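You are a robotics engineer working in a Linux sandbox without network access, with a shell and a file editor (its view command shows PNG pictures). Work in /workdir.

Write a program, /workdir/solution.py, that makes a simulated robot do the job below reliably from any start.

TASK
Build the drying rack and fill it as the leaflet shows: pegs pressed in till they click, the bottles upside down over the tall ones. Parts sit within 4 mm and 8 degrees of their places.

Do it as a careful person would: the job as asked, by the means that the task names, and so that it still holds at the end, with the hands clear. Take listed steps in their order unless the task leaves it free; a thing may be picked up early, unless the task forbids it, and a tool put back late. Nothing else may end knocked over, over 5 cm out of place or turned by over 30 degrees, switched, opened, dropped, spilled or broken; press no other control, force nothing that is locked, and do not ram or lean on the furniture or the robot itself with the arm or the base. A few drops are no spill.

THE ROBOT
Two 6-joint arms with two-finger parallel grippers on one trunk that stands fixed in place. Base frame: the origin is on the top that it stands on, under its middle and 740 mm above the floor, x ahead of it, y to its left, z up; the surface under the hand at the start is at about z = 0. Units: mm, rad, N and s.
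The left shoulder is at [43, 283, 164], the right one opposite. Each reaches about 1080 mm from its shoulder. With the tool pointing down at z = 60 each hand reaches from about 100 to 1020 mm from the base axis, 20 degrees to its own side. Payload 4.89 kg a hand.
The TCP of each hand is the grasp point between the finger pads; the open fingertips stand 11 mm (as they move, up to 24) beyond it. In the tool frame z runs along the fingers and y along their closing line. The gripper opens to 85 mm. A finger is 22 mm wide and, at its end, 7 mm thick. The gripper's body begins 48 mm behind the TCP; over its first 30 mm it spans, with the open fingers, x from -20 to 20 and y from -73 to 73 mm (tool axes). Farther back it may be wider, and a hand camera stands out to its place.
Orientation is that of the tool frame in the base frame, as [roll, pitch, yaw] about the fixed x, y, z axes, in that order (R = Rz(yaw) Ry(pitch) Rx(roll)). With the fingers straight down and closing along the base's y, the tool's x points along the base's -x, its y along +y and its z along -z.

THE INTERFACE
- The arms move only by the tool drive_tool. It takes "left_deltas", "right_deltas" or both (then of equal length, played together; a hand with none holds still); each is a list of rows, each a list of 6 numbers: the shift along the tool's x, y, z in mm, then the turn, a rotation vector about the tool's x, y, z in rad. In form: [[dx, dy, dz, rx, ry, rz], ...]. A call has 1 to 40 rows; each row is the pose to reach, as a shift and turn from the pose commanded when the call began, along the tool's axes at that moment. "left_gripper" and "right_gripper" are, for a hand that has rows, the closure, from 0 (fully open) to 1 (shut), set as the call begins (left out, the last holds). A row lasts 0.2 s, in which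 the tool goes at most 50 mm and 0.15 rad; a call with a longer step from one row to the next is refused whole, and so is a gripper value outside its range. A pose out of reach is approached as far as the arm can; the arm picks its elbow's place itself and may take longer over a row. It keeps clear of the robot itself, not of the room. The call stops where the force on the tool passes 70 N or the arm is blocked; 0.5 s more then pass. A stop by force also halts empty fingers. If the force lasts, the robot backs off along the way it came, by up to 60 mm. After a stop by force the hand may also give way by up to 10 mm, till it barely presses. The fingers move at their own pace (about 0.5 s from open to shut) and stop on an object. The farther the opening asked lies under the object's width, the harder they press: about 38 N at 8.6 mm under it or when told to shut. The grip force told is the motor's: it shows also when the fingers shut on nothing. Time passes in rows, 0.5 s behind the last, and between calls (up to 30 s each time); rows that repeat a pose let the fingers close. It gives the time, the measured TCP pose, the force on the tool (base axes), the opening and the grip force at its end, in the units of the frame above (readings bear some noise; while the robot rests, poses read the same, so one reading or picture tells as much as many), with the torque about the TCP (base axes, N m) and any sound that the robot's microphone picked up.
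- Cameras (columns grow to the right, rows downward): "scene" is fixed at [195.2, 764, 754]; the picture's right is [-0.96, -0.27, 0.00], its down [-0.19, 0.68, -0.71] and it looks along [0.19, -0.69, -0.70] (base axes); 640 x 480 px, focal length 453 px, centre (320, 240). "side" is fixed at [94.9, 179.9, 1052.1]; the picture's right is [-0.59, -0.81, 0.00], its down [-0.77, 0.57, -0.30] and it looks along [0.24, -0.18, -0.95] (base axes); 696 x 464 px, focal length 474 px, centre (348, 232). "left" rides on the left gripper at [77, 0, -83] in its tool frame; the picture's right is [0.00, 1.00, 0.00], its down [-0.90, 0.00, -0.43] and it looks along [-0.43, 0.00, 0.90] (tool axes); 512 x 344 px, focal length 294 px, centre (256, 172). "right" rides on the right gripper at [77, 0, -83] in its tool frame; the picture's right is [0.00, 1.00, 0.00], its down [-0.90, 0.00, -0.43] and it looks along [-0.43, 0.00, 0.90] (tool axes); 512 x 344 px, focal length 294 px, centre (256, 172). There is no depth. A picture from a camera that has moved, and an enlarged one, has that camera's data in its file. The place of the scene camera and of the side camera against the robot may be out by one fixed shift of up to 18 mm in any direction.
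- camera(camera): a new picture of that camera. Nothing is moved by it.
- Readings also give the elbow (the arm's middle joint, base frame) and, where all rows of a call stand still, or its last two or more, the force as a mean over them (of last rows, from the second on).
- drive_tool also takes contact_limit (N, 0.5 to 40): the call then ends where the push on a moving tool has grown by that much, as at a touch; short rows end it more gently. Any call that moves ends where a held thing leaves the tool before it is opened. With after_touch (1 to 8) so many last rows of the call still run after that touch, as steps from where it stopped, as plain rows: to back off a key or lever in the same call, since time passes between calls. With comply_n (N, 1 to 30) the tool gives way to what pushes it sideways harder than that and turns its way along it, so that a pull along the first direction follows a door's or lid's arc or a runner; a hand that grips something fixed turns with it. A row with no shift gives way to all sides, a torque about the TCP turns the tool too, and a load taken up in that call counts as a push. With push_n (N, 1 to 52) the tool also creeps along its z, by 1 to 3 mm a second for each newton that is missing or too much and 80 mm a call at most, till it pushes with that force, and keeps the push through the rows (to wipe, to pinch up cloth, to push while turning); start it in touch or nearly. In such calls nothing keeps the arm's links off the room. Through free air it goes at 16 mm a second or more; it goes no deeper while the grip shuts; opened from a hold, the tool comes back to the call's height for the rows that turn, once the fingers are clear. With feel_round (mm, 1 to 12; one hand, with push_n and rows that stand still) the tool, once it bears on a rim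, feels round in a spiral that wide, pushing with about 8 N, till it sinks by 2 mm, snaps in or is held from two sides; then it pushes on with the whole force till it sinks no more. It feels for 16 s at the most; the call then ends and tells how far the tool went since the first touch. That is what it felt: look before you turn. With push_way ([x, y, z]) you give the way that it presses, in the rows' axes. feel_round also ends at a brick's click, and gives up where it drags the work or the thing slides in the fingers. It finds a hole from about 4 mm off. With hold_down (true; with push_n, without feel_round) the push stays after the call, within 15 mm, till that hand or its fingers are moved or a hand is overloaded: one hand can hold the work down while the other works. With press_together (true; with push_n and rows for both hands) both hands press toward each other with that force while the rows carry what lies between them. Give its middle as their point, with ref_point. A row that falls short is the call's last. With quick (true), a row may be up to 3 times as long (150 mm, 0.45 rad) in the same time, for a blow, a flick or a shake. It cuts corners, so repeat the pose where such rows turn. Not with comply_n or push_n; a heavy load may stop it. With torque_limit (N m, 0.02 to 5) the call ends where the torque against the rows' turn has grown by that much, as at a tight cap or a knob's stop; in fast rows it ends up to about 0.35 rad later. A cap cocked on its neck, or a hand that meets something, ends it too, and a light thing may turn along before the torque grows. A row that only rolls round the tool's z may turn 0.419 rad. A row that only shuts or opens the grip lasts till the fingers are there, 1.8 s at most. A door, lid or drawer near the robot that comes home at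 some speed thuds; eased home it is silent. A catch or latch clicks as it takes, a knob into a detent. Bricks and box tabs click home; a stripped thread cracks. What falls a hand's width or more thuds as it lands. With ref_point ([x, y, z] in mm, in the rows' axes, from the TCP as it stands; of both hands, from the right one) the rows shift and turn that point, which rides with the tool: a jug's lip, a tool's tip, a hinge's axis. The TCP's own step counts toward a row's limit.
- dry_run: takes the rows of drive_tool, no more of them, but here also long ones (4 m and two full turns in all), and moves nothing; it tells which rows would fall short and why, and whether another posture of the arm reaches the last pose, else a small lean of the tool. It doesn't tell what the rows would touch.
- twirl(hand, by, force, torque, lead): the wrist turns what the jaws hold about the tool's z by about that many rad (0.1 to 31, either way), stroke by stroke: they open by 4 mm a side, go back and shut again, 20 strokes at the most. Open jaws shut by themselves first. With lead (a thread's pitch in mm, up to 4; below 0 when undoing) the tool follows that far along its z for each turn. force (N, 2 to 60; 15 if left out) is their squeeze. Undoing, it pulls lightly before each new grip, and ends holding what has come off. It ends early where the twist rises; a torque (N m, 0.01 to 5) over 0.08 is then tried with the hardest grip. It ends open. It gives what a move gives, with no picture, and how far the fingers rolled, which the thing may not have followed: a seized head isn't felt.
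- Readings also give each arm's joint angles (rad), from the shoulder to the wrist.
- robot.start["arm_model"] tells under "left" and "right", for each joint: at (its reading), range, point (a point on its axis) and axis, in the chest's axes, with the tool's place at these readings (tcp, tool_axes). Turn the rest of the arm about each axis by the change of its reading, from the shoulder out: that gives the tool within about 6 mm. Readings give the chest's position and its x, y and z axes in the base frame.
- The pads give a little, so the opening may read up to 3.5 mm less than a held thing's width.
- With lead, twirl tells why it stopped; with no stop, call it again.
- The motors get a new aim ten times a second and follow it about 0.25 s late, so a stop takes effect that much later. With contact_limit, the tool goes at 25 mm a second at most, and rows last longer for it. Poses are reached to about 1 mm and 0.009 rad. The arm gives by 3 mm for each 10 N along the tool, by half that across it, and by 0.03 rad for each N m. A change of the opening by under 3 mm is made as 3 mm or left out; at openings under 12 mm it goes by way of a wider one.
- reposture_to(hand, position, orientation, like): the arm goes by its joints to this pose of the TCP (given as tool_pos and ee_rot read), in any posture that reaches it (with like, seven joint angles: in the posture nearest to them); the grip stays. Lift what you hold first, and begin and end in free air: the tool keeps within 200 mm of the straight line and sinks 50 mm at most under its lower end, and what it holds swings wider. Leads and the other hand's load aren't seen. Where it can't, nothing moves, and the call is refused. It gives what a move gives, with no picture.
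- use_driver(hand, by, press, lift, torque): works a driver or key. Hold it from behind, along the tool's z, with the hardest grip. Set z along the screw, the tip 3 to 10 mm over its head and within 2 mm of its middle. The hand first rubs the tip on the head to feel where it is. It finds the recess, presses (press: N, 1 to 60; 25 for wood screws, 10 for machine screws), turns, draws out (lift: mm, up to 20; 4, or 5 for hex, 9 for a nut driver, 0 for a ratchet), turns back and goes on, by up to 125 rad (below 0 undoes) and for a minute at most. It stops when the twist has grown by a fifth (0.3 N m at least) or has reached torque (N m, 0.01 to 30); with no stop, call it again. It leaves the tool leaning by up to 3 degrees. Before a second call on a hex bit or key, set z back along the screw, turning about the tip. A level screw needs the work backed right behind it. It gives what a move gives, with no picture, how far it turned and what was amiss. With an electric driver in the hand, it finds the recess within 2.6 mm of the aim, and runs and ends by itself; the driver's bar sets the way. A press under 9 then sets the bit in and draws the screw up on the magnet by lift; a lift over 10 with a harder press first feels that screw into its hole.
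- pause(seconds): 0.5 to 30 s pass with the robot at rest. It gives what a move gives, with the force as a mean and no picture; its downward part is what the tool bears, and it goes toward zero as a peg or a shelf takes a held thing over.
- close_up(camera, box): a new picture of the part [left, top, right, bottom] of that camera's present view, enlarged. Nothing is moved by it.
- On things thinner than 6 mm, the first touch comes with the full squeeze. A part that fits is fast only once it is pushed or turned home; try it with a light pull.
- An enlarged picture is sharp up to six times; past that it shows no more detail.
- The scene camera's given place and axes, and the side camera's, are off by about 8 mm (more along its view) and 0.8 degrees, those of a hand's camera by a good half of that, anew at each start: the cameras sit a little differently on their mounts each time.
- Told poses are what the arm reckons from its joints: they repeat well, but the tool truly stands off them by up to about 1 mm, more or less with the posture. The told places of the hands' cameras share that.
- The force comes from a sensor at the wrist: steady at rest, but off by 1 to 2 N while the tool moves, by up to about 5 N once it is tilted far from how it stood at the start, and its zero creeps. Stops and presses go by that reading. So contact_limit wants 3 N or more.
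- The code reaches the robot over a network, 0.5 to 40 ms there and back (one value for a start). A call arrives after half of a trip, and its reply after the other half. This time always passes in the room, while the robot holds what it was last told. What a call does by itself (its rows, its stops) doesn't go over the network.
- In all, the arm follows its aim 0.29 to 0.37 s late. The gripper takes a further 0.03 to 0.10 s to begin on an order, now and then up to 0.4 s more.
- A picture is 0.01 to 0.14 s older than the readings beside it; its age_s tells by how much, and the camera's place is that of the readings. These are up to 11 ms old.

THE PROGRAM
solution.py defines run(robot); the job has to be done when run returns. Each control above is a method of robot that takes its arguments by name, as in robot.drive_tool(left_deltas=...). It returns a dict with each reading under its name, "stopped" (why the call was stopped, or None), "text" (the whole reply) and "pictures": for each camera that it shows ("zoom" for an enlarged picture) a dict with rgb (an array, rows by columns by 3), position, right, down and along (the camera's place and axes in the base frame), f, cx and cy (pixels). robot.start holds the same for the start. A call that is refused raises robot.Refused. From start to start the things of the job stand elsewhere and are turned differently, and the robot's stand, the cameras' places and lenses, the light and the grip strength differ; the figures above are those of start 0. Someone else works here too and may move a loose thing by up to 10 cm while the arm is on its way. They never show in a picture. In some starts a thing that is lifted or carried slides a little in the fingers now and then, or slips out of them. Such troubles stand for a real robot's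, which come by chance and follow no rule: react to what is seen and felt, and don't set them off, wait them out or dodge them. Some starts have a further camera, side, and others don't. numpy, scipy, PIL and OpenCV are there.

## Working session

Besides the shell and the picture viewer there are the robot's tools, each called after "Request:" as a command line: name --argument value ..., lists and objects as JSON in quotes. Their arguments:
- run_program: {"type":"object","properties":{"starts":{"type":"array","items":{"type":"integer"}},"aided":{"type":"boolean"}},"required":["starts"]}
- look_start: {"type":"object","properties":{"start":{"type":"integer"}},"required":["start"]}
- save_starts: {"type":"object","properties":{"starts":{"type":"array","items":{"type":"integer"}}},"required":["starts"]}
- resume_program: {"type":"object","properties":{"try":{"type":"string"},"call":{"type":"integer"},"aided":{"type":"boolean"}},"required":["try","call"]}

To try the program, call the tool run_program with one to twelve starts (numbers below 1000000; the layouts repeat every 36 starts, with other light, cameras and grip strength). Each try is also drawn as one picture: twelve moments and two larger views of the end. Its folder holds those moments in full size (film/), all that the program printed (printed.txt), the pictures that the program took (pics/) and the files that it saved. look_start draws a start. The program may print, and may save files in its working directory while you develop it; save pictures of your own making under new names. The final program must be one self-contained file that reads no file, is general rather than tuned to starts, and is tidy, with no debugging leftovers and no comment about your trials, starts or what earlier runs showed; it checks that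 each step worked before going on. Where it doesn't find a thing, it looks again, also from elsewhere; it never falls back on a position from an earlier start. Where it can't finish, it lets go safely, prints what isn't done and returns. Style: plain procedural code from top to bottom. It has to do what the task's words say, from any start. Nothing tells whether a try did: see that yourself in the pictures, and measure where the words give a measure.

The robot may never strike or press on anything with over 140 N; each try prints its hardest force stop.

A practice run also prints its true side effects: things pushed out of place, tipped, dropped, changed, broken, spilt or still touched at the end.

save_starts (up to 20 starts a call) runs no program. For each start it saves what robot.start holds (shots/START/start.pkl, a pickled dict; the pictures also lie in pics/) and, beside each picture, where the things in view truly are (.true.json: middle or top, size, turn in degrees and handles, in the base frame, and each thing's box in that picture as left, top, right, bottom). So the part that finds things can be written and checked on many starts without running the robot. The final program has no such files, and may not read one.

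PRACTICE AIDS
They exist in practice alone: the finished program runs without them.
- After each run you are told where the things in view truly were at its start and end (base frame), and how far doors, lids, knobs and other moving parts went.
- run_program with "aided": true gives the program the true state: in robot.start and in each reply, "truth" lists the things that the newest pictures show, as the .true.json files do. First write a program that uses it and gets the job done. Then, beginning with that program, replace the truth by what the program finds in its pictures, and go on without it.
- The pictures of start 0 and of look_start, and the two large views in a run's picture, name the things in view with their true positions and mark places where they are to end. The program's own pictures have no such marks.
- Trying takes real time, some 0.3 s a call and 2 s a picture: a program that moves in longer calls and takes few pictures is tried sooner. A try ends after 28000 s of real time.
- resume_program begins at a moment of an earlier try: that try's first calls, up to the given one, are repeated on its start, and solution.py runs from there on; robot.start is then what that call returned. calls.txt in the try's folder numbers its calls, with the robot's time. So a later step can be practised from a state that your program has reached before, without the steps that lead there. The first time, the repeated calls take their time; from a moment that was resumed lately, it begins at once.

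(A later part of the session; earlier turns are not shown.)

```bash
cd /workdir && sed -n 312,340p dev/p1_geometry.py; cat dev/p3_vision.py
```

```text
MAST = [cylinder((0, 0, 97), (-170, 0, 870), 0, 20), cylinder((-170, 0, 800), (-170, 0, 930), 0, 70)]
MAST_FOOT = [cylinder((0, 0, 0), (0, 0, 70), 48, 6), box(np.eye(4), ((-105, 68), (-20, 20), (75, 105)), 6)]
FEET = MAST_FOOT + [cylinder((SHOULDER[0], y, low), (SHOULDER[0], y, high), radius, 10)
                    for y in (SHOULDER[1], -SHOULDER[1]) for low, high, radius in ((0, 100, 73), (39, 85, 95))]


def distances(points, solids):
    """The signed distance from each point to the nearest of the solids."""
    solids = np.array(solids).reshape(-1, 17)
    if points.size > 30000:
        return np.concatenate([distances(some, solids) for some in np.array_split(points, points.size // 15000)])
    low, high = points.reshape(-1, 3).min(0, initial=np.inf), points.reshape(-1, 3).max(0, initial=-np.inf)
    reach = (np.abs(solids[:, 3:12].reshape(-1, 3, 3)) * solids[:, 12:15, None]).sum(1) + solids[:, 16:] + FAR
    solids = solids[((solids[:, :3] + reach > low) & (solids[:, :3] - reach < high)).all(1)].astype(np.float32)
    if not len(solids):
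        return np.full(points.shape[:-1], FAR)
    points = points.astype(np.float32)
    a, b, c = [np.abs(points @ solids[:, i:i + 3].T - (solids[:, :3] * solids[:, i:i + 3]).sum(1)) for i in (3, 6, 9)]
    is_round = solids[:, 15] > 0
    a = np.where(is_round, np.sqrt(a * a + b * b), a) - solids[:, 12]
    b = np.where(is_round, np.float32(-1e3), b - solids[:, 13])
    c = c - solids[:, 14]
    outside = np.sqrt(np.maximum(a, 0) ** 2 + np.maximum(b, 0) ** 2 + np.maximum(c, 0) ** 2)
    return (outside + np.minimum(np.maximum(np.maximum(a, b), c), 0) - solids[:, 16]).min(-1)


def finger_boxes(opening):
    """The spans of the two pads and of the plates behind them, in the tool frame."""
    half, tip = opening / 2, fingertip(opening)


# ---------------------------------------------------------------- pictures

def close_up(hand, corner, size):
    """An enlarged part of a hand camera's picture."""
    area = [float(v) for v in np.r_[corner, np.add(corner, size)]]
    return job["robot"].close_up(camera=hand, box=area)["pictures"]["zoom"]


def make_view(hand, shot, rgb):
    """A picture with its camera, and with the pixels marked that show the robot itself."""
    view = {"hand": hand, "posture": posture(hand), "f": shot["f"], "centre": np.array([shot["cx"], shot["cy"]]) - 0.5,
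            "mount": stray(hand, posture(hand)) @ frame(shot["position"], shot["along"], shot["right"]),
            "rgb": rgb, "smooth": cv2.GaussianBlur(rgb.astype(np.float32), (0, 0), 0.8), "maps": {}}
    eye, shapes = camera(view)[:3, 3], []
    for arm in HANDS:
        middles, radii, limb, limbs = arm_balls(arm, posture(arm), gap(arm))
        base = np.linspace(*limbs[0, 0], 5)
        for middle, radius in zip(np.r_[middles[0, limb < 9], base], np.r_[radii[limb < 9], [LIMB_RADII[0] + 12] * 5]):
            distance = np.linalg.norm(middle - eye)
            if distance > radius + 6:
                spread = (radius + 1) / np.sqrt(distance ** 2 - (radius + 1) ** 2)
                shapes.append(apply(frame(eye, middle - eye), (distance - radius) * (spread * ROUND + Z)))
        shapes += [corners(box(tool(arm), np.add(spans, (-1.2, 1.2)))) for spans in finger_boxes(gap(arm))]
    view["depth"] = paint(view, shapes + [corners(solid) for solid in MAST_FOOT])
    view["robot"] = view["depth"] > 0
    return view


def wide_view(hand):
    """All that a hand camera sees, at twice its resolution."""
    half = PICTURE / 2
    tiles = [[close_up(hand, half * (column, row), half) for column in (0, 1)] for row in (0, 1)]
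    return make_view(hand, tiles[0][0], np.vstack([np.hstack([tile["rgb"] for tile in row]) for row in tiles]))


def near_view(hand, points, border=12.0):
    """A close picture of the place of some points."""
    lens = {"hand": hand, "mount": tool(hand) @ CAMERA, "f": job["focal"][hand], "centre": PICTURE / 2}
    pixels, scale = project(lens, points)
    low = np.clip(pixels.min(0) - border / scale.min(), 0, PICTURE)
    high = np.clip(pixels.max(0) + border / scale.min(), 0, PICTURE)
    size = PICTURE * np.clip(((high - low) / PICTURE).max(), 0.25, 1)
    shot = close_up(hand, np.clip((low + high - size) / 2, 0, PICTURE - size), size)
    return make_view(hand, shot, shot["rgb"])


def camera(view):
    return view["mount"] @ job["correction"][view["hand"]]


def project(view, points):
    """Where points appear in a view, and how many mm a pixel spans there."""
    local = apply(np.linalg.inv(camera(view)), points)
    scale = np.maximum(local[..., 2], 3.0) / view["f"]
    return view["centre"] + local[..., :2] / scale[..., None], scale


def on_level(view, pixels, height):
    """The points at this height that appear at these pixels."""
    pose = camera(view)
    rays = ((np.asarray(pixels) - view["centre"]) / view["f"]) @ pose[:3, :2].T + pose[:3, 2]
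    return pose[:3, 3] + rays * (height - pose[2, 3]) / np.minimum(rays[..., 2:], -0.02)


def corners(solid):
    """Points round a solid."""
    outer = np.r_[ROUND - Z, ROUND + Z] if solid[15] else np.array(list(itertools.product((-1, 1), repeat=3)))
    return solid[:3] + (outer * solid[12:15]) @ solid[3:12].reshape(3, 3)


def paint(view, shapes):
    """For each pixel, how far ahead the nearest of some convex shapes begins that covers it; 0 where none does."""
    depth, inward = np.zeros(view["rgb"].shape[:2], np.uint16), np.linalg.inv(camera(view))
    for local in sorted((apply(inward, points) for points in shapes), key=lambda local: -local[:, 2].min()):
        if unit(local.mean(0))[2] > 0.1:
            pixels = np.clip(view["centre"] + view["f"] * local[:, :2] / np.maximum(local[:, 2:], 1), -2e4, 2e4)
            cv2.fillConvexPoly(depth, cv2.convexHull(np.int32(pixels * 8)), max(local[:, 2].min(), 1), cv2.LINE_8, 3)
    return depth


def sample(image, pixels):
    pixels = np.float32(pixels)
    return cv2.remap(image, pixels[..., 0], pixels[..., 1], cv2.INTER_LINEAR, borderMode=cv2.BORDER_REPLICATE)


def colour_map(view, colour):
    """From 0 to 1, how surely each pixel has a colour. In shade or in glare, the pale blue is never sure."""
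    if colour not in view["maps"]:
        red, green, blue = cv2.split(view["smooth"] * np.float32(job["balance"][view["hand"]]))
        total = red + green + blue + 12
        levels = red[::4, ::4]
        light = red / (np.median(levels[levels >= 0.4 * np.percentile(levels, 85)]) + 0.1)
        redness, yellowness = (red - green) / total, (red + green - 2 * blue) / total
        bounds = [a * redness + b * yellowness + c * light + d for a, b, c, d in COLOURS[colour]]
        least, most = 0, 1
        if colour == "blue":
            least, most = 0.5 * colour_map(view, "shaded blue"), 1 - np.float32(view["smooth"][..., 0] > GLARE) / 2
        view["maps"][colour] = np.clip(np.min(bounds, 0) + 0.5, least, most)
    return view["maps"][colour]


# ---------------------------------------------------------------- outlines

def round_outline(outline, eye, spacing):
    """Points on the visible outline of a turned part, and the outward normals of its surface there."""
    profile = np.array(outline, float)
    bore = profile[:, 1].min() if np.array_equal(profile[0], profile[-1]) else 0.0
    outer = profile[:2] if bore else profile
    if not bore:
        profile = np.r_[[(profile[0, 0], 0)], profile, [(profile[-1, 0], 0)]]
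    slopes = np.diff(profile, axis=0)
    normals = unit(slopes[:, ::-1] * (-1, 1))
    away, bearing = np.hypot(*eye[:2]), np.arctan2(eye[1], eye[0])
    found = []
    for i, (start, slope, normal) in enumerate(zip(profile, slopes, normals)):
        level = normal @ start - normal[0] * eye[2]
        if abs(level) < abs(normal[1]) * away and start[1] > bore:
            count = int(np.linalg.norm(slope) / spacing)
            for place in start + slope * ((np.arange(count) + 0.5) / max(count, 1))[:, None]:
                found += [np.r_[place, normal, side * np.arccos(level / normal[1] / away)] for side in (1, -1)]
        if start[1] > 0 and slopes[i - 1, 1] * slope[0] > slopes[i - 1, 0] * slope[1]:
            turns = np.linspace(-np.pi, np.pi, int(2 * np.pi * start[1] / spacing) + 6, endpoint=False)
            sight = np.column_stack([np.full(len(turns), eye[2]), away * np.cos(turns)]) - start
            before, after = sight @ normals[i - 1], sight @ normal
            mixed = np.abs(after)[:, None] * normals[i - 1] + np.abs(before)[:, None] * normal
            found += [np.r_[start, unit(m), t] for m, t in zip(mixed[before * after < 0], turns[before * after < 0])]
    height, radius, up, out, around = np.array(found).reshape(-1, 5).T
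    outward = np.column_stack([np.cos(around + bearing), np.sin(around + bearing), 0 * around])
    points, normals = outward * radius[:, None] + np.outer(height, Z), outward * out[:, None] + np.outer(up, Z)
    reach = np.linspace(-1, 1, 61)[:, None] * np.hypot(outer[-1, 0], 2 * outer[:, 1].max())
    rays = (points + 0.6 * normals)[:, None] + reach * unit(eye - points)[:, None]
    across = np.hypot(rays[..., 0], rays[..., 1])
    clear = ~((across >= bore) & (across < np.interp(rays[..., 2], *outer.T, left=0, right=0))).any(1)
    return points[clear], normals[clear]


def flat_outline(half, low, high, eye, spacing):
    """Points on the outline of a flat block, short of its corners, and the outward normals there."""
    points, normals = [], []
    for (across, along), side in itertools.product(((0, 1), (1, 0)), (1, -1)):
        outward, lengthwise = side * np.eye(3)[across], np.eye(3)[along]
        middle = outward * half[across] + Z * (low if eye @ outward > half[across] else high)
        normal = unit(np.cross(lengthwise, eye - middle))
        for place in np.arange(12 - half[along], half[along] - 12, spacing):
            points.append(middle + place * lengthwise)
            normals.append(normal * np.sign(normal @ outward))
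    return np.array(points), np.array(normals)


def circle_outline(middle, radius, eye, is_fine):
    """Points on a level circle, such as the edge of a hole, and the normals there, which point inward."""
    ring = np.r_[ROUND, apply(turn(np.pi / 24 * Z), ROUND)] if is_fine else ROUND
    points = middle + radius * ring
    normals = unit(np.cross(np.cross(Z, ring), eye - points))
    return points, -normals * np.sign((normals * ring).sum(1))[:, None]


def outlines(thing, eye):
    """The outlines of a thing as seen from a point of its own frame: points, normals and colour of each."""
    kind = thing["kind"]
    if kind in BLOCKS:
        found = [flat_outline(*BLOCKS[kind], eye, 6.0) + (COLOUR[kind],)]
        for colour, sockets in (("yellow", YELLOW_SOCKETS), ("green", GREEN_SOCKETS)) if kind == "deck" else ():
            for place in np.column_stack([sockets, np.zeros(len(sockets))]):
                points, normals = round_outline(SOCKET, eye - place, 2.5)
                found.append((points + place, normals, colour))
        for x, y, _, top in STANDS[:-1] if kind == "board" else ():
            found.append(circle_outline((x - np.mean(BOARD[0]), y, top), STAND_BORE, eye, True) + (None,))
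        return found
    foot = Z * LENGTH[kind] / 2
    points, normals = round_outline(OUTLINES[kind], eye + foot, 1.2 + LENGTH[kind] / 60)
    plain = points[:, 2] < (BRISTLES if kind == "brush" else np.inf)
    found = [(points[plain] - foot, normals[plain], COLOUR[kind]), (points[~plain] - foot, normals[~plain], None)]
    for end, radius in MOUTHS.get(kind, ()):
        if eye[2] * end > LENGTH[kind] / 2 + 0.4 * np.hypot(*eye[:2]):
            found.append(circle_outline(end * foot, radius, eye, kind in RINGS) + (None,))
    return found


def find_edges(thing, view, solids, reach):
    """Look across the outlines of a thing for edges, up to reach mm to either side.

    Gives the outline points that are in sight, their normals, how far outside of each the edge lies, how clear
    the edge is, and how well the colours fit on its two sides; and the share of the points that is in sight.
    """
    pose, eye = thing["pose"], camera(view)[:3, 3]
    parts = outlines(thing, apply(np.linalg.inv(pose), [eye])[0])
    points = apply(pose, np.concatenate([part[0] for part in parts]))
    normals = np.concatenate([part[1] for part in parts]) @ pose[:3, :3].T
    pixels, scale = project(view, points)
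    seen = ((pixels > 4) & (pixels < np.array(view["rgb"].shape[1::-1]) - 5)).all(1)
    cover = view["depth"][tuple(np.int32(pixels[seen]).T[::-1])]
    seen[seen] = (cover == 0) | (cover > scale[seen] * view["f"])
    if seen.any():
        rays = points[seen, None] + unit(eye - points[seen])[:, None] * np.geomspace(2, 170, 36)[:, None]
        seen[seen] = distances(rays, solids).min(1) > -1.0
    if seen.sum() < 6:
        return np.zeros((0, 3)), np.zeros((0, 3)), np.zeros(0), np.zeros(0), np.zeros(0), 0.0
    across = project(view, points + normals)[0] - pixels
    step = np.maximum(reach / 8, 0.6 * scale)
    offsets = np.arange(-12, 13)
    lines = pixels[:, None] + (step[:, None] * offsets)[..., None] * across[:, None]
    rgb = sample(view["smooth"], lines)
    change = np.linalg.norm(rgb[:, 2:] - rgb[:, :-2], axis=-1) / (rgb[:, 1:-1].mean(-1) + 25)
    inside, contrast, core = np.full((len(points), 19), 0.6), np.ones((len(points), 19)), np.zeros(len(points))
    ends = np.cumsum([len(part[0]) for part in parts])
    for (part, _, colour), end in zip(parts, ends):
        if colour and len(part):
            some = slice(end - len(part), end)
            member = sample(colour_map(view, colour), lines[some])
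            inside[some] = np.maximum(member[:, :-6], member[:, 1:-5])
            contrast[some] = 1 - 0.8 * np.minimum(member[:, 6:], member[:, 5:-1])
            core[some] = sample(colour_map(view, colour), (pixels - 2.2 * across)[None, some])[0]
    peak = (change[:, 2:-2] >= change[:, 1:-3]) & (change[:, 2:-2] >= change[:, 3:-1])
    clear = change[:, 2:-2] / (change[:, 2:-2] + 0.12) * peak
    near = np.exp(-0.5 * (step[:, None] * offsets[3:-3] / np.maximum(reach, 2 * scale)[:, None]) ** 2)
    best, rows = np.argmax(clear * (inside * contrast + 0.2) * near, 1), np.arange(len(points))
    before, top, after = [change[rows, best + k] for k in (1, 2, 3)]
    outside = (best - 9 + np.clip((after - before) / (4 * top - 2 * before - 2 * after + 1e-6), -0.5, 0.5)) * step
    fits = np.maximum(inside[rows, best], 0.6 * core) * contrast[rows, best]
    return points[seen], normals[seen], outside[seen], clear[rows, best][seen], fits[seen], seen.mean()


def fit(thing, views, reaches=(5, 3, 2, 1.2, 1.2), doubt=(30, 30, 4, 0.15)):
    """A copy of the thing, moved till its outlines lie on the edges in the views, with marks for that match.

    doubt tells how far it may be from its given pose: along x, y and z, and in tilt. The marks are "match" and
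    "in sight", from 0 to 1.
    """
    start, thing = thing["pose"], dict(thing)
    others = [other for other in job["things"]
              if other["kind"] != thing["kind"]
              or len(SEATS.get(other["kind"], ())) > 1 and np.linalg.norm(place_of(other) - start[:3, 3]) > 9]
    others += [held(arm) for arm, load in job["load"].items() if load and load["kind"] != thing["kind"]]
    solids = job["fixtures"] + [solid for other in others for solid in part_solids(other)]
    solids = [solid for solid in solids if solid[2] + solid[14] > 12 and thing["kind"] != "leaflet"]
    trust = 1 / np.r_[doubt, doubt[3], 1.0]
    for reach in reaches:
        pose = thing["pose"]
        moved = np.r_[pose[:3, 3] - start[:3, 3], Rotation.from_matrix(pose[:3, :3] @ start[:3, :3].T).as_rotvec()]
        rows, gaps, marks = [np.diag(trust)], [-trust * moved], []
        for view in views:
            points, normals, outside, clear, fits, share = find_edges(thing, view, solids, reach)
            blur = 0.45 + 0.5 * project(view, pose[None, :3, 3])[1][0]
            weight = clear * (fits + 0.2) / (1 + (outside / (0.3 * reach + 0.5 * blur)) ** 2)
            weight = np.sqrt(weight / (len(points) + 30)) * 5 / blur
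            rows.append(np.hstack([normals, np.cross(points - pose[:3, 3], normals)]) * weight[:, None])
            gaps.append(outside * weight)
            hits = np.minimum(clear / 0.4, 1) * (0.3 + 0.7 * np.minimum(fits / 0.6, 1))
            marks.append((hits @ np.exp(-0.5 * (outside / blur) ** 2) / (len(points) + 2), share))
        change = np.linalg.lstsq(np.vstack(rows), np.hstack(gaps), rcond=None)[0]
        thing["pose"] = turn(change[3:], pose[:3, 3] + change[:3]) @ shifted(pose, -pose[:3, 3])
    matches, shares = np.array(marks).T
    thing["match"], thing["in sight"] = matches @ shares / (shares.sum() + 1e-6), shares.max()
    return thing
```

```bash
cd /workdir && cat dev/p4_finding.py
```

```text
# ---------------------------------------------------------------- finding things

def known(kind):
    return [thing for thing in job["things"] if thing["kind"] == kind]


def loose(kind=None):
    """The parts that are not yet in their places."""
    return [thing for thing in job["things"] if "views" in thing and kind in (None, thing["kind"])]


def place_of(thing):
    return thing["pose"][:3, 3]


def held(hand):
    load = job["load"][hand]
    return {"kind": load["kind"], "pose": tool(hand) @ load["grip"]}


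def forget(thing):
    job["things"] = [other for other in job["things"] if other is not thing]


def is_clear(thing):
    return thing["match"] > 0.5 and thing["in sight"] > 0.45


def upended(thing):
    """A part turned end for end about the middle of its coloured length."""
    bare = LENGTH["brush"] - BRISTLES if thing["kind"] == "brush" else 0
    return dict(thing, pose=thing["pose"] @ turn(np.pi * X, -bare * Z))


def blobs(mask, least):
    """The pixels of each patch of a mask that is not too small, the largest first."""
    _, labels, stats, _ = cv2.connectedComponentsWithStats(np.uint8(mask))
    found = []
    for label in np.argsort(-stats[1:, 4])[:(stats[1:, 4] > least).sum()] + 1:
        left, top, width, height = stats[label, :4]
        found.append(np.argwhere(labels[top:top + height, left:left + width] == label)[:, ::-1] + (left, top))
    return found


def find_tray(view):
    """The tray, if all of it shows; or None."""
    for pixels in blobs((colour_map(view, "teal") > 0.5) & ~view["robot"], 3000)[:1]:
        middle, size, degrees = cv2.minAreaRect(np.float32(on_level(view, pixels, TRAY_RIM)[:, :2]))
        short = turn(np.radians(degrees + 90 * (size[0] > size[1])) * Z)[:3, 0]
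        tray = {"kind": "tray", "pose": frame(np.r_[middle, 0], Z, short * np.sign(short[0]))}
        tray = fit(tray, [view], (8, 5, 3, 2), (30, 30, 4, 0.001))
        return tray if is_clear(tray) and np.allclose(sorted(size), np.multiply(TRAY_HALF, 2), atol=25) else None
    return None


def find_deck(view, level=BOARD[2][1] + DECK_THICKNESS):
    """The deck, by the pattern of its sockets, with its face at about this height; or None."""
    spots = [[on_level(view, pixels.mean(0), level + SOCKET_HEIGHT) for pixels in
              blobs((colour_map(view, colour) > 0.5) & ~view["robot"], 40)[:20]] for colour in ("yellow", "green")]
    poses = []
    for yellow, green, a, b in itertools.product(*spots, SOCKET_TOPS[:4], SOCKET_TOPS[4:]):
        if abs(np.linalg.norm(green - yellow) - np.linalg.norm(b - a)) < 9:
            pose = frame((green + yellow) / 2, Z, green - yellow) @ np.linalg.inv(frame((a + b) / 2, Z, b - a))
            farther = np.linalg.norm(b - a) / np.linalg.norm(green - yellow) - 1
            poses.append(shifted(pose, farther * ((green + yellow) / 2 - camera(view)[:3, 3])))
    if not poses:
        return None
    pixels = project(view, apply(np.array(poses), (SOCKET_TOPS[:, None] + 5.5 * ROUND[::3]).reshape(-1, 3)))[0]
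    votes = (sample(colour_map(view, "yellow"), pixels[:, :32]).sum(1)
             + sample(colour_map(view, "green"), pixels[:, 32:]).sum(1))
    hidden = sample(np.pad(np.float32(view["robot"]), 1, constant_values=1), pixels + 1).sum(1)
    decks = [fit({"kind": "deck", "pose": poses[best]}, [view], (8, 6, 4, 3, 2), (30, 30, 15, 0.15))
             for best in {np.argmax(votes), np.argmax(votes + 0.2 * hidden)} if votes[best] > 22]
    return max(filter(is_clear, decks), key=lambda deck: deck["match"], default=None)


def find_leaflet(views):
    """Note where the leaflet leans behind the tray; or, if no view tells, all the room that it may take."""
    tries = [{"kind": "leaflet", "pose": job["board"] @ frame(LEAFLET_MIDDLE + y * Y, LEAFLET_FACING)}
             for y in range(-90, 91, 30)]
    fits = [fit(leaflet, views, (25, 15, 8, 4, 2), (20, 40, 2, 0.01)) for leaflet in tries if views]
    fits = sorted((leaflet for leaflet in fits if leaflet["match"] > 0.3), key=lambda leaflet: -leaflet["match"])
    for leaflet in known("leaflet"):
        forget(leaflet)
    job["things"] += fits[:1] or [tries[0], tries[-1]]


def silhouette(view, thing, only_coloured=False):
    """A mask of the pixels that a part covers."""
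    kind = thing["kind"]
    rims = [apply(thing["pose"], radius * ROUND + (height - LENGTH[kind] / 2) * Z) for height, radius in OUTLINES[kind]]
    if only_coloured and kind in RINGS:
        hole = np.logical_and(paint(view, [rims[2]]), paint(view, [rims[3]]))
        return np.uint8((paint(view, [np.r_[rims[0], rims[1]]]) > 0) & ~hole)
    parts = [np.r_[a, b] for a, b in zip(rims, rims[1:])]
    if only_coloured and kind == "brush":
        return np.uint8((paint(view, parts[:2]) > 0) & (paint(view, parts[3:]) == 0))
    return np.uint8(paint(view, parts) > 0)


def ground(point):
    """The height of the deck, a rail, the board or the table under a point."""
    floors = [(deck["pose"], [(-h, h) for h in DECK_HALF], place_of(deck)[2]) for deck in known("deck")]
    floors += [(job["board"], spans[:2], spans[2][1]) for spans in RAILS + [BOARD]]
    for pose, spans, height in floors:
        if all(low < value < high for value, (low, high) in zip(apply(np.linalg.inv(pose), [point])[0], spans)):
            return height
    return 0.0


def resting_height(kind, axis):
    """How high the middle of a part is above its lowest point."""
    return LENGTH[kind] / 2 * abs(axis[2]) + RADIUS[kind] * np.hypot(*axis[:2])


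def settle(thing):
    """Take the noise out of the pose of a lying peg, a flat ring or the standing brush, as they rest on the ground."""
    kind, axis = thing["kind"], thing["pose"][:3, 2]
    stands = kind in RINGS + ("brush",) and axis[2] > 0.98
    if thing["views"] and (stands or "peg" in kind and abs(axis[2]) < 0.2):
        height, axis = (LENGTH[kind] / 2, Z) if stands else (RADIUS[kind], axis * (1, 1, 0))
        pose = frame(np.r_[place_of(thing)[:2], ground(place_of(thing)) + height], axis)
        resting = fit(dict(thing, pose=pose), thing["views"], (3, 2, 1.2), (5, 5, 0.05, 0.001))
        ends = apply(resting["pose"], np.outer((-0.4, 0.4), LENGTH[kind] * Z))
        if (agrees(thing, resting, 25 if kind == "brush" else 5, 12) and resting["match"] > thing["match"] - 0.08
                and (stands or distances(ends, job["fixtures"]).min() > 3)):
            thing.update(resting)


def slide_onto(view, thing, evidence, pixels):
    """Slide a part over the table till its shape best covers a patch of its colour; gives a score and the part."""
    shape = silhouette(view, thing, only_coloured=True)
    left, top, width, tall = cv2.boundingRect(shape)
    (middle,), (scale,) = project(view, [place_of(thing)])
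    shrink = min(1.0, scale / (1.0 if thing["kind"] in RINGS else RADIUS[thing["kind"]] / 5))
    if min(width, tall) * shrink < 4:
        return 0.0, thing
    low, high = np.maximum(pixels.min(0) - (width, tall), 0), pixels.max(0) + (width, tall)
    patch, shape = [cv2.resize(np.float32(image), None, None, shrink, shrink, cv2.INTER_AREA) for image in
                    (evidence[low[1]:high[1], low[0]:high[0]], shape[top:top + tall, left:left + width])]
    shape = np.pad(shape, 4)
    whole = cv2.fillConvexPoly(shape.copy(), cv2.convexHull(cv2.findNonZero(shape)), 1)
    band = cv2.dilate(whole, np.ones((5, 5))) - whole
    response = cv2.filter2D(patch, -1, shape / shape.sum() - 0.6 * band / band.sum(), anchor=(4, 4),
                            borderType=cv2.BORDER_CONSTANT)
    _, score, _, corner = cv2.minMaxLoc(response)
    place = on_level(view, middle + np.divide(corner, shrink) + low - (left, top), place_of(thing)[2])
    covered = min(shape.sum() / shrink ** 2 / len(pixels), 1)
    return score + 0.1 * covered, dict(thing, pose=shifted(thing["pose"], place - place_of(thing)))


def guesses(view, kind, evidence, pixels, families):
    """Ways for a part to rest that would explain a patch of its colour: the best from each family of axes."""
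    def guess(axis, middle):
        height = resting_height(kind, axis)
        floor = ground(on_level(view, middle, DECK_LEVEL / 2 + height) - (axis[2] > 0) * LENGTH[kind] / 2 * axis)
        place = on_level(view, middle, floor + height)
        return slide_onto(view, {"kind": kind, "pose": frame(place, axis)}, evidence, pixels)

    rough = [sorted((guess(axis, pixels.mean(0)) for axis in axes), key=lambda entry: -entry[0]) for axes in families]
    found = [guess(thing["pose"][:3, 2], project(view, [place_of(thing)])[0][0])
             for family in rough for _, thing in family[:2]]
    return [thing for score, thing in found if score > max(0.33, max(entry[0] for entry in found) - 0.2)]


def best_fit(candidates, views):
    """The best of some poses of a part, each tried both ways round, though a slim one never stands on its tip.

    A poor fit is tried again from nearby.
    """
    def best_of(things):
        things = things + [upended(thing) for thing in things if thing["kind"] not in RINGS + ("deck",)]
        things = [thing for thing in things if thing["kind"] not in SLIM or thing["pose"][2, 2] > -0.85]
        return max((fit(thing, views) for thing in things), key=lambda thing: thing["match"] + 0.2 * thing["in sight"])

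    best = best_of(candidates)
    if best["kind"] == "collar" and best["match"] < 0.85:
        return best_of([best] + [dict(thing, pose=shifted(thing["pose"], 3.5 * way))
                                 for thing in candidates for way in ROUND[::4]])
    if abs(best["pose"][2, 2]) < 0.5 and (best["kind"] == "brush" or 0.4 < best["match"] < 0.75):
        return best_of([dict(best, pose=best["pose"] @ turn(0 * Z, by * Z)) for by in (0, -8, 8, -16, 16)])
    return best


def recognise(view, kind, evidence, pixels):
    """The part that shows as a patch of its colour, or None. One that has fallen may also lean on something."""
    best = None
    for families in (AT_REST, LEANING) if kind in job["fallen"] else (AT_REST,):
        candidates = [] if best and best["match"] > 0.8 else guesses(view, kind, evidence, pixels, families)
        found = best_fit(candidates, [view]) if candidates else None
        if found and is_clear(found) and (best is None or found["match"] > best["match"] + 0.04):
            best = found
    return best


def mouth_end(holder, view):
    """1 if the dark mouth of the holder is at its top, -1 if it is at the other end, 0 if the view does not tell."""
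    pose, half = fit(holder, [view], (3, 2, 1.2), (3, 3, 3, 0.1))["pose"], LENGTH["holder"] / 2
    eye = apply(np.linalg.inv(pose), [camera(view)[:3, 3]])[0]
    pixels = project(view, apply(pose, np.sign(eye[2]) * half * Z + np.multiply.outer((11, 14.5), ROUND)))[0]
    shows = sample(np.pad(colour_map(view, "teal") * ~view["robot"], 1), pixels + 1)[1] > 0.5
    if abs(eye[2]) < half + 0.22 * np.hypot(*eye[:2]) or shows.mean() < 0.75:
        return 0
    inside, rim = sample(view["smooth"], pixels).sum(-1) + 10
    return np.sign(eye[2] * (np.median(rim / inside) - 1.3))


def right_way_round(thing, views):
    """A part, or the same upended if the views show it so. The holder is told by its mouth alone."""
    if thing["kind"] != "holder":
        return best_fit([thing], views)
    return upended(thing) if sum(mouth_end(thing, view) for view in views) < 0 else thing


def is_on_table(point):
    x, y, _ = apply(np.linalg.inv(job["board"]), [point])[0]
    return -370 < x < 400 and abs(y) < 590 and np.hypot(*point[:2]) > 65


def is_on_deck(thing):
    places = [apply(np.linalg.inv(deck["pose"]), [place_of(thing)])[0] for deck in known("deck") if deck is not thing]
    return any((np.abs(place[:2]) < np.add(DECK_HALF, 10)).all() for place in places)


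def detect(view, kind, explained):
    """Add the parts of a kind that show in a view outside the explained pixels, and mark their pixels too."""
    member = colour_map(view, COLOUR[kind])
    for pixels in blobs((member > 0.5) | view["robot"], 25) if COLOUR[kind] == "black" else ():
        explained[tuple(pixels.T[::-1])] |= view["robot"][tuple(pixels.T[::-1])].any()
    for _ in range(2):
        count = len(job["things"])
        for pixels in blobs((member > 0.5) & ~explained, 25)[:25]:
            place = on_level(view, pixels.mean(0), 20)
            area = (~explained[tuple(pixels.T[::-1])]).sum() * project(view, [place])[1][0] ** 2
            if not (0.4 * RADIUS[kind] ** 2 + 70 < area < 60000 and is_on_table(place)):
                continue
            thing = recognise(view, kind, np.where(explained, 0, member - 0.5), pixels)
            if thing is None or not is_on_table(place_of(thing)):
                continue
            taken = [solid for other in known(kind) for solid in part_solids(other)] if kind in RINGS else room_solids()
            if distances(thing["pose"][None, :3, 3], taken)[0] > LENGTH[kind] / 2 * (kind in RINGS) - 2:
                job["things"].append(dict(thing, views=[view]))
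                explained |= cv2.dilate(silhouette(view, thing), np.ones((5, 5))) > 0
        if len(job["things"]) == count:
            break


def scan(view):
    """Bring what is known of the loose parts up to date with a view. Till a camera is calibrated, it only
    serves to find the deck."""
    if view["hand"] in job["calibrated"]:
        follow_board(view)
        for thing in loose():
            again = fit(thing, [view], (4, 2, 1.5), (4, 4, 3, 0.1))
            if is_clear(again):
                thing["views"] = thing["views"][-1:] + [view]
                thing.update(fit(thing, thing["views"], (3, 2, 1.2)))
            elif again["in sight"] > 0.7 and again["match"] < 0.35:
                forget(thing)
            elif again["in sight"] > 0.45 and len(thing["views"]) == 1 and is_on_deck(thing):
                forget(thing)
    deck = None if known("deck") else find_deck(view)
    if deck is not None:
        job["things"].append(dict(deck, views=[]))
    if view["hand"] not in job["calibrated"] or not known("deck"):
        return
    follow_deck()
    explained = view["robot"].copy()
    for thing in job["things"]:
        if thing["kind"] in OUTLINES:
            mask = silhouette(view, thing)
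        else:
            coloured = {"deck": slice(2, None), "tray": slice(5 if loose("deck") else 4)}.get(thing["kind"], slice(1))
            mask = paint(view, [corners(solid) for solid in part_solids(thing)[coloured]])
        explained |= cv2.dilate(mask, np.ones((5, 5))) > 0
    for kind in ("bottle", "brush", "green peg", "holder", "yellow peg", "seal", "collar"):
        detect(view, kind, explained)
    view["maps"].clear()


def balance_colours(view, tray):
    """Take the colour cast of a camera from the bare board beside the tray."""
    spots = [(x, y, BOARD[2][1]) for x in np.r_[-118:-85:8, 90:180:8] for y in range(-120, 121, 8)]
    pixels = np.int32(project(view, apply(tray["pose"], spots))[0])
    pixels = pixels[((pixels >= 0) & (pixels < view["rgb"].shape[1::-1])).all(1)]
    wood = np.median(view["rgb"][tuple(pixels.T[::-1])][~view["robot"][tuple(pixels.T[::-1])]], 0)
    job["balance"][view["hand"]] = WOOD * wood[1] / wood
    view["maps"].clear()


def set_fixtures(pose):
    """The table, the furniture and all that is fixed on the board, from the pose of the tray's place on it."""
    job["board"] = pose = shifted(pose, -pose[2, 3] * Z)
    job["fixtures"] = [box(np.eye(4), ((-900, 900), (-2000, 2000), (-100, 0)))]
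    job["fixtures"] += [box(pose, spans) for spans in [BOARD] + RAILS + CHOCKS + FURNITURE]
    job["fixtures"] += [cylinder(*apply(pose, [(x, y, 0), (x, y, top)]), radius) for x, y, radius, top in STANDS]


def follow_board(view):
    """The tray has some play on the board, and the board on the table; so its own edges and stands are looked for."""
    middle = frame(np.mean(BOARD[0]) * X)
    board = fit({"kind": "board", "pose": job["board"] @ middle}, [view], (5, 3, 2, 1.2), (1, 1, 0.01, 0.0001))
    if board["match"] > 0.4 and board["in sight"] > 0.15:
        set_fixtures(board["pose"] @ np.linalg.inv(middle))
```

```bash
cd /workdir && cat dev/p5_planning.py
```

```text
# ---------------------------------------------------------------- choosing how to look, grip and hand over

def viewpoint(hand, point, distance, tilt, dislike=None):
    """A posture from which a hand camera sees a point, and one for the other arm; or None.

    The line of sight is about tilt degrees off the vertical. dislike gives a cost for poses of the camera.
    """
    tilts = np.unique(np.clip(tilt + np.array([-15, 0, 15, 30]), 0, 80))
    choices = [(lean, np.sin(np.radians(lean)) * way + np.cos(np.radians(lean)) * Z, heading)
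               for lean in tilts for way in ROUND[::2 if lean else 24] for heading in ROUND[::2]]
    lenses = np.array([frame(point + distance * sight, -sight, heading) for _, sight, heading in choices])
    lenses = lenses @ turn(-0.1 * X)
    joints = inverse(hand, lenses @ np.linalg.inv(CAMERA))
    costs = effort(posture(hand), joints) + np.abs([choice[0] - tilt for choice in choices]) / 6
    costs = np.where(in_range(joints), costs + (dislike(lenses) if dislike else 0), np.inf)
    order = np.argsort(costs)[:np.isfinite(costs).sum()]
    shares, room = np.linspace(0.1, 1 - 30 / distance, 14), room_solids()
    rays = lenses[:, None, :3, 3] + shares[:, None] * (point - lenses[:, None, :3, 3])
    for parked in itertools.chain([posture(OTHER[hand])], () if job["load"][OTHER[hand]] else parkings(OTHER[hand])):
        other = other_arm(hand, parked)
        for some in np.array_split(order, len(order) // 40 + 1):
            limbs = forward(hand, joints[some])[1]
            arms = [limb_distances(rays[some], limbs[:, i]) - LIMB_RADII[i] for i in range(5)]
            some = some[(np.min(arms + [distances(rays[some], other[0])], 0) > 30 * shares).all(1)
                        & (distances(rays[some], room + other[1]) > 0).all(1)] if len(some) else some
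            if len(some):
                free = leeway(hand, joints[some], FULL_GAP, room, other, travelling=True)
                good = (free[:, :4].min(1) >= 0) & (free[:, 4] > -40)
                if good.any():
                    return joints[some[good][0]], parked
    return None


def look_from(hand, point, distance, tilt, dislike=None):
    """Turn a hand camera to a point; tells whether that could be done."""
    found = None if job["load"][hand] else viewpoint(hand, np.array(point, float), distance, tilt, dislike)
    return found is not None and try_travel(hand, found[0], FULL_GAP, found[1])


@functools.lru_cache(None)
def grips(kind):
    """Ways to hold a part: its poses in the tool frame, and for each how poor the hold is, the angle in degrees
    by which the tool is off the top of the part, and how much of the top is left free."""
    tip = fingertip(WIDTH[kind])
    if kind == "deck":
        poses = np.array([frame((0, 0, tip + height), -Z, side * Y) for height in (9, 15, 20) for side in (1, -1)])
        return poses @ turn(0 * Z, -np.mean(TAB[0]) * X), np.arange(6) // 2, np.zeros(6), np.zeros(6)
    if kind == "seal":
        poses = np.array([frame((0, 0, tip - depth), -Z) for depth in (2.7, 2.0)])
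        return poses, np.array([0, 4]), np.zeros(2), np.zeros(2)
    length, (low, high) = LENGTH[kind], SHANK[kind]
    pitches = np.array([0, 180] + [side * pitch for pitch in (15, 30, 45, 55, 65, 78, 90, 102, 115, 125, 135, 150, 165)
                                   for side in (1, -1)])
    depths = np.r_[-4:6, 7, 10, 14, 18] if RADIUS[kind] < 8 else np.r_[0:5, 6, 9, 12, 15, 18, 22]
    choices = np.array(list(itertools.product(pitches, np.arange(0, length + 1, max(length // 16, 2)), depths)), float)
    pitch, height, depth = choices.T
    axes = np.outer(np.sin(np.radians(pitch)), X) - np.outer(np.cos(np.radians(pitch)), Z)
    places = np.outer(tip - depth, Z) + (length / 2 - height)[:, None] * axes
    _, first = np.unique(np.column_stack([pitch, places]).round(), axis=0, return_index=True)
    poses = turn(np.outer(np.pi - np.radians(pitch[first]), Y), places[first])
    heights = np.arange(low + 0.25, high, 0.5)
    line = apply(poses, np.outer(heights - length / 2, Z))
    covered = (np.abs(line[..., 0]) < 10.5) & (line[..., 2] < tip - 0.7) & (line[..., 2] > tip - 36)
    bite, middle = covered.sum(1) / 2, (covered * heights).sum(1) / np.maximum(covered.sum(1), 1)
    inside = np.where(covered, np.minimum(tip - line[..., 2], 11 - np.abs(line[..., 0])), 0).max(1)
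    mean_depth = (covered * (tip - line[..., 2])).sum(1) / np.maximum(covered.sum(1), 1)
    local = np.linalg.inv(poses)
    palm = palm_room(local, WIDTH[kind], part_solids({"kind": kind, "pose": np.eye(4)}))
    free_top = length / 2 - apply(local, finger_points(WIDTH[kind])[:, :3])[..., 2].max(1)
    poor = (2.5 * np.maximum(1 - bite / min(high - low, 26), 0) + np.abs(middle - length / 2) / 60
            + 2 * np.maximum(1 - inside / min(0.7 * RADIUS[kind], 10), 0) + 2.5 * np.maximum(3 - mean_depth, 0))
    good = (bite >= LEAST_BITE[kind]) & (inside > 2.2) & (palm > 1)
    return poses[good], poor[good], np.abs(pitch[first][good]), free_top[good]


def end_grips(kind):
    """The same for ways to hold a short part by its two ends, which only serve to move it elsewhere."""
    side, offset, depth = np.array(list(itertools.product((1, -1), np.arange(-9, 10, 1.5), np.arange(8, 14.5, 0.5)))).T
    places = np.outer(offset, X) + np.outer(fingertip(LENGTH[kind]) + RADIUS[kind] - depth, Z)
    poses = turn(np.outer(side * np.pi / 2, X), places)
    return poses, (offset / 7) ** 2 + np.abs(12.5 - depth) / 2, np.full(len(side), 90.0), np.zeros(len(side))


def width_in(kind, grip):
    """The width of a part between the pads."""
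    return LENGTH[kind] if abs(grip[1, 2]) > 0.7 else WIDTH[kind]


def lead_in(pose, rise):
    """Poses of the tool from a part's place outward: straight up first, then back along the tool."""
    ups = np.array([up * Z for up in np.linspace(0, rise, int(rise / 16) + 2)])
    backs = rise * Z - np.outer(np.linspace(0, max(115 - rise, 20), 4)[1:], pose[:3, 2])
    return np.array([shifted(pose, offset) for offset in np.r_[ups, backs]])


def reaches(hand, poses, opening, room):
    """The postures of an arm along these poses, and one for the other arm; or None if it cannot go there."""
    joints = inverse(hand, poses)
    if in_range(joints).all() and leeway(hand, joints, opening, room).min() >= 0:
        parked = aside(hand, joints, opening)
        if parked is not None:
            return joints, parked
    return None


def finger_room(poses, opening, solids):
    """How far the fingers at each pose are from the solids."""
    return distances(apply(poses, finger_points(opening)[:, :3]), solids).min(1)


def palm_room(poses, opening, solids):
    """The same for the rest of the gripper."""
    balls = hand_balls(opening)
    return (distances(apply(poses, balls[:, :3]), solids) - balls[:, 3]).min(1)


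def spins(kind, count=24):
    return turn(np.outer(np.arange(1 if kind == "deck" else count) * 2 * np.pi / count, Z))


def ways_to_put(hand, kind, grip, target):
    """How a hand can bring a part that it holds to its place, the best way first."""
    room, poses = room_solids(), target @ spins(kind) @ np.linalg.inv(grip)
    joints = inverse(hand, poses)
    for play_room in (8, 4.5):
        opening = WIDTH[kind] + play_room
        spare = finger_room(shifted(poses, 1.5 * Z), opening + 6, room)
        costs = np.where(in_range(joints), effort(posture(hand), joints) - 0.5 * np.minimum(spare, 3), np.inf)
        for index in np.argsort(costs)[:np.isfinite(costs).sum()]:
            found = reaches(hand, shifted(lead_in(poses[index], LEAD_IN[kind]), 1.0 * Z), opening, room)
            if found is not None:
                yield {"pose": poses[index], "opening": opening, "joints": found[0], "parked": found[1]}


def tool_poses(thing, holds, room, is_cornered):
    """The poses round a loose part in which the tool comes from above and its fingertips are free.

    Gives the poses, their lean in degrees, which of the holds each is, and one number for all that are turned alike.
    """
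    kind, axis = thing["kind"], thing["pose"][:3, 2]
    heading = Z if abs(axis[2]) < 0.9 else (thing["pose"] if kind == "deck" else job["board"])[:3, 0]
    count, most_lean = (72, 72) if is_cornered else (24, 62)
    poses = (frame(place_of(thing), axis, heading) @ spins(kind, count))[:, None] @ np.linalg.inv(holds)
    lean = np.degrees(np.arccos(np.clip(-poses[..., 2, 2], -1, 1)))
    spin, hold = np.nonzero((lean < most_lean) & (np.abs(poses[..., 2, 1]) < (0.3 if kind in RINGS else 0.6)))
    width = width_in(kind, holds[0])
    tips = [(x, y, fingertip(width)) for x in (-11, 11) for y in (-width / 2, width / 2)]
    free = distances(apply(poses[spin, hold], tips), room + FEET).min(1) >= 0
    spin, hold = spin[free], hold[free]
    groups = spin * 1000 + np.unique(holds[:, :3, 2].round(2), axis=0, return_inverse=True)[1].ravel()[hold]
    return poses[spin, hold], lean[spin, hold], hold, groups


def spare_room(poses, opening, room):
    """How much room the open fingers have to spare at each pose; -1 where the gripper does not fit."""
    clearances = [finger_room(poses, opening, room + FEET), palm_room(poses, opening, FEET),
                  palm_room(poses, opening, room) - 3]
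    return np.where(np.min(clearances, 0) < 1, -1, finger_room(shifted(poses, 3 * Z), opening + 5, room))


def uses(kind, pitch, free_top):
    """For each thing that may be done with a part once it is taken, how ill each hold is suited to that."""
    shortfall = np.maximum(1 - free_top / min(0.4 * LENGTH.get(kind, np.inf), 40), 0)
    return {"put": np.where(pitch <= MOST_PITCH[kind], (pitch / 22) ** 2, np.inf),
            "hand over": np.where(shortfall < 0.3, 4 + 5 * shortfall, np.inf),
            "lay aside": np.full(len(pitch), 30.0)}


def ways_to_take(thing, play_room, by_ends):
    """Grips on a loose part that leave the fingers room, with the hand, the use and the cost of each."""
    kind, room = thing["kind"], room_solids(but=thing)
    holds, poor, pitch, free_top = end_grips(kind) if by_ends else grips(kind)
    is_cornered = distances(thing["pose"][None, :3, 3], FEET)[0] < 50
    poses, lean, hold, groups = tool_poses(thing, holds, room, is_cornered)
    opening = width_in(kind, holds[0]) + play_room
    cramped = (play_room < 8) + (0.4 * np.maximum(6 - finger_room(poses, opening, FEET), 0) if is_cornered else 0)
    spare, options = np.full(len(poses), np.nan), []
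    for use, extra in uses(kind, pitch, free_top).items():
        costs = poor[hold] + extra[hold] + cramped + (lean / 30) ** 2 + 6 * poses[:, 2, 1] ** 2
        order = np.argsort(costs)[:np.isfinite(costs).sum()]
        for group in np.unique(groups[order]):
            members = order[groups[order] == group]
            for some in np.array_split(members, len(members) // 12 + 1):
                new = some[np.isnan(spare[some])]
                if len(new):
                    spare[new] = spare_room(poses[new], opening, room)
                total = np.where(spare[some] > -1, costs[some] - 0.3 * np.minimum(spare[some], 2), np.inf)
                if np.isfinite(total).any():
                    best = some[np.argmin(total)]
                    options.append((total.min(), use, poses[best], holds[hold[best]]))
                    break
    ways = []
    for hand in HANDS if options else ():
        joints = inverse(hand, np.array([option[2] for option in options]))
        strains = 0.25 * effort(PARKED[0], joints) + 10 * np.maximum(0.9 - joints[:, 2], 0)
        ways += [{"cost": cost + strain, "use": use, "pose": pose, "grip": grip, "hand": hand, "opening": opening}
                 for (cost, use, pose, grip), strain, fine in zip(options, strains, in_range(joints)) if fine]
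    return ways


def meeting_postures(giver, grip, path, opening, onward):
    """Postures of the giving and the taking arm from which the taker can come in along a path; or None.

    The path is in the frame of the giver's tool. Of many places, one near the taker's onward posture is chosen.
    """
    taker, random, room = OTHER[giver], job["random"], room_solids()
    places = random.uniform(*MEETING_SPACE, (5000, 3))
    poses = turn(Rotation.random(5000, random).as_rotvec(), places) @ np.linalg.inv(grip)
    mine, yours = inverse(giver, poses), inverse(taker, poses @ path[0])
    costs = np.where(in_range(mine) & in_range(yours), effort(PARKED[0], mine) + effort(onward, yours), np.inf)
    for pose in poses[np.argsort(costs)[:min(np.isfinite(costs).sum(), 40)]]:
        mine, yours = inverse(giver, pose @ DRAWN_BACK), inverse(taker, pose @ path)
        if in_range(np.r_[mine, yours], 0.08).all():
            free = np.r_[leeway(giver, mine, opening, room, other_arm(giver, yours[0], opening)),
                         leeway(taker, yours, opening, room, other_arm(taker, mine[0], opening))]
            if free[:, 0].min() > 15 and free[:, 1:3].min() > 5 and free[:, 3].min() > 0:
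                return mine[0], yours[-1]
    return None


def way_to_hand_over(giver, kind, grip, target):
    """Where and how the other hand can take a part over, so that it can then put it in; or None."""
    taker, opening = OTHER[giver], WIDTH[kind] + 10
    holds, poor, pitch, _ = [column[grips(kind)[2] <= min(MOST_PITCH[kind], 45)] for column in grips(kind)]
    relative = ((grip @ spins(kind, 8))[:, None] @ np.linalg.inv(holds)).reshape(-1, 4, 4)
    holds, crossed = np.tile(holds, (8, 1, 1)), np.abs(relative[:, 1, 1])
    order = np.argsort(np.tile(poor + (pitch / 15) ** 2, 8) + 0.5 * crossed)
    giving = gripper_solids(np.eye(4), WIDTH[kind] + 4) + gripper_solids(np.eye(4), opening)
    tried = []
    for some in np.array_split(order, len(order) // 150 + 1):
        some = some[finger_room(relative[some], opening - 4, giving) > 2.5]
        for index in some[palm_room(relative[some], opening, giving) > 5] if len(some) else ():
            if len(tried) > 7:
                return None
            if any(np.allclose(relative[index, :3, :3], earlier, atol=0.01) for earlier in tried):
                continue
            tried.append(relative[index, :3, :3])
            put = next(ways_to_put(taker, kind, holds[index], target), None)
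            postures = put and meeting_postures(giver, grip, relative[index] @ DRAWN_BACK, opening, put["joints"][-1])
            if postures:
                return {"giver": postures[0], "taker": postures[1], "grip": holds[index], "opening": opening,
                        "relative": relative[index]}
    return None


def way_to_lay_aside(hand, kind, grip):
    """How a hand can put a part down on a free piece of the board, as steadily as its grip allows; or None."""
    room, opening = room_solids(), width_in(kind, grip) + 8
    spots = apply(job["board"], [(x, y, BOARD[2][1]) for x in range(-70, 141, 15) for y in range(-350, 351, 25)])
    upright, balls = [solid for solid in room if solid[2] + solid[14] > 7], part_balls({"kind": kind})
    clearance = distances(spots + 12 * Z, upright)
    half = np.hypot(*DECK_HALF) if kind == "deck" else LENGTH[kind] / 2 + RADIUS[kind]
    spots = spots[np.argsort(np.abs(spots[:, 1]) / 10 - np.minimum(clearance, half + 50))[:12]]
    for slope in np.radians(STEADY[kind]):
        axes = np.cos(slope) * ROUND[::2] + np.sin(slope) * Z
        parts = np.array([frame(0 * Z, axis, Z if abs(slope) < 1.5 else way) for axis, way in zip(axes, ROUND[::2])])
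        poses = (parts[:, None] @ spins(kind, 24 if abs(slope) < 1.5 else 1) @ np.linalg.inv(grip)).reshape(-1, 4, 4)
        poses = poses[np.argsort(poses[:, 2, 2])[:min((poses[:, 2, 2] < -0.55).sum(), 24)]]
        height = DECK_THICKNESS if kind == "deck" else resting_height(kind, axes[0])
        for spot, pose in itertools.product(spots, poses):
            lowest = apply(pose, finger_points(opening - 8)[:, :3])[:, 2].min()
            pose = shifted(pose, spot + max(height, -lowest) * Z)
            if (distances(apply(pose @ grip, balls[:, :3]), upright) < balls[:, 3]).any():
                continue
            found = reaches(hand, shifted(lead_in(pose, 40), 2 * Z), opening, room)
            if found is not None:
                return {"pose": pose, "opening": opening, "joints": found[0], "parked": found[1]}
    return None


def has_failed(way):
    """Whether much the same way to take a part is to blame for too many troubles."""
    return sum(tried["blame"] for tried in job["tried"] if tried["hand"] == way["hand"]
               and np.allclose(tried["pose"][:3], way["pose"][:3], atol=(0.1, 0.1, 0.1, 20))) >= 1


def can_come_in(way, kind, room):
    """Whether the arm can come in to take a part this way; if so, its rise and postures are added to the way."""
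    is_cornered = distances(way["pose"][None, :3, 3], FEET)[0] < 40
    for rise in (LEAD_IN[kind], 4) if is_cornered else (LEAD_IN[kind],):
        found = reaches(way["hand"], lead_in(way["pose"], rise), way["opening"], room)
        if found is not None:
            way.update(rise=rise, joints=found[0], parked=found[1])
            return True
    return False


def leads_on(way, thing, target):
    """Whether a part that is taken this way can then be put in, by this hand or the other."""
    kept = job["things"]
    forget(thing)
    if way["use"] == "put":
        onward = next(ways_to_put(way["hand"], thing["kind"], way["grip"], target), None)
    else:
        onward = way_to_hand_over(way["hand"], thing["kind"], way["grip"], target)
    job["things"] = kept
    return onward is not None


def plan(thing, target):
    """The best way to take a part such that it can be brought to its target, or else laid aside; or None."""
    kind, room, fallback, tries = thing["kind"], room_solids(but=thing), None, 0
    for by_ends in (False, True) if LENGTH.get(kind, FULL_GAP) < 70 else (False,):
        ways = ways_to_take(thing, 8, by_ends) + ways_to_take(thing, 4.5, by_ends)
        ways = [way for way in ways if target is not None or way["use"] == "lay aside"]
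        for way in sorted(ways, key=lambda way: way["cost"]):
            is_needless = way["use"] == "hand over" and tries > 20 or way["use"] == "lay aside" and fallback
            if is_needless or has_failed(way) or not can_come_in(way, kind, room):
                continue
            tries += way["use"] == "hand over"
            if way["use"] == "lay aside":
                fallback = way
            elif leads_on(way, thing, target):
                return way
    return fallback
```

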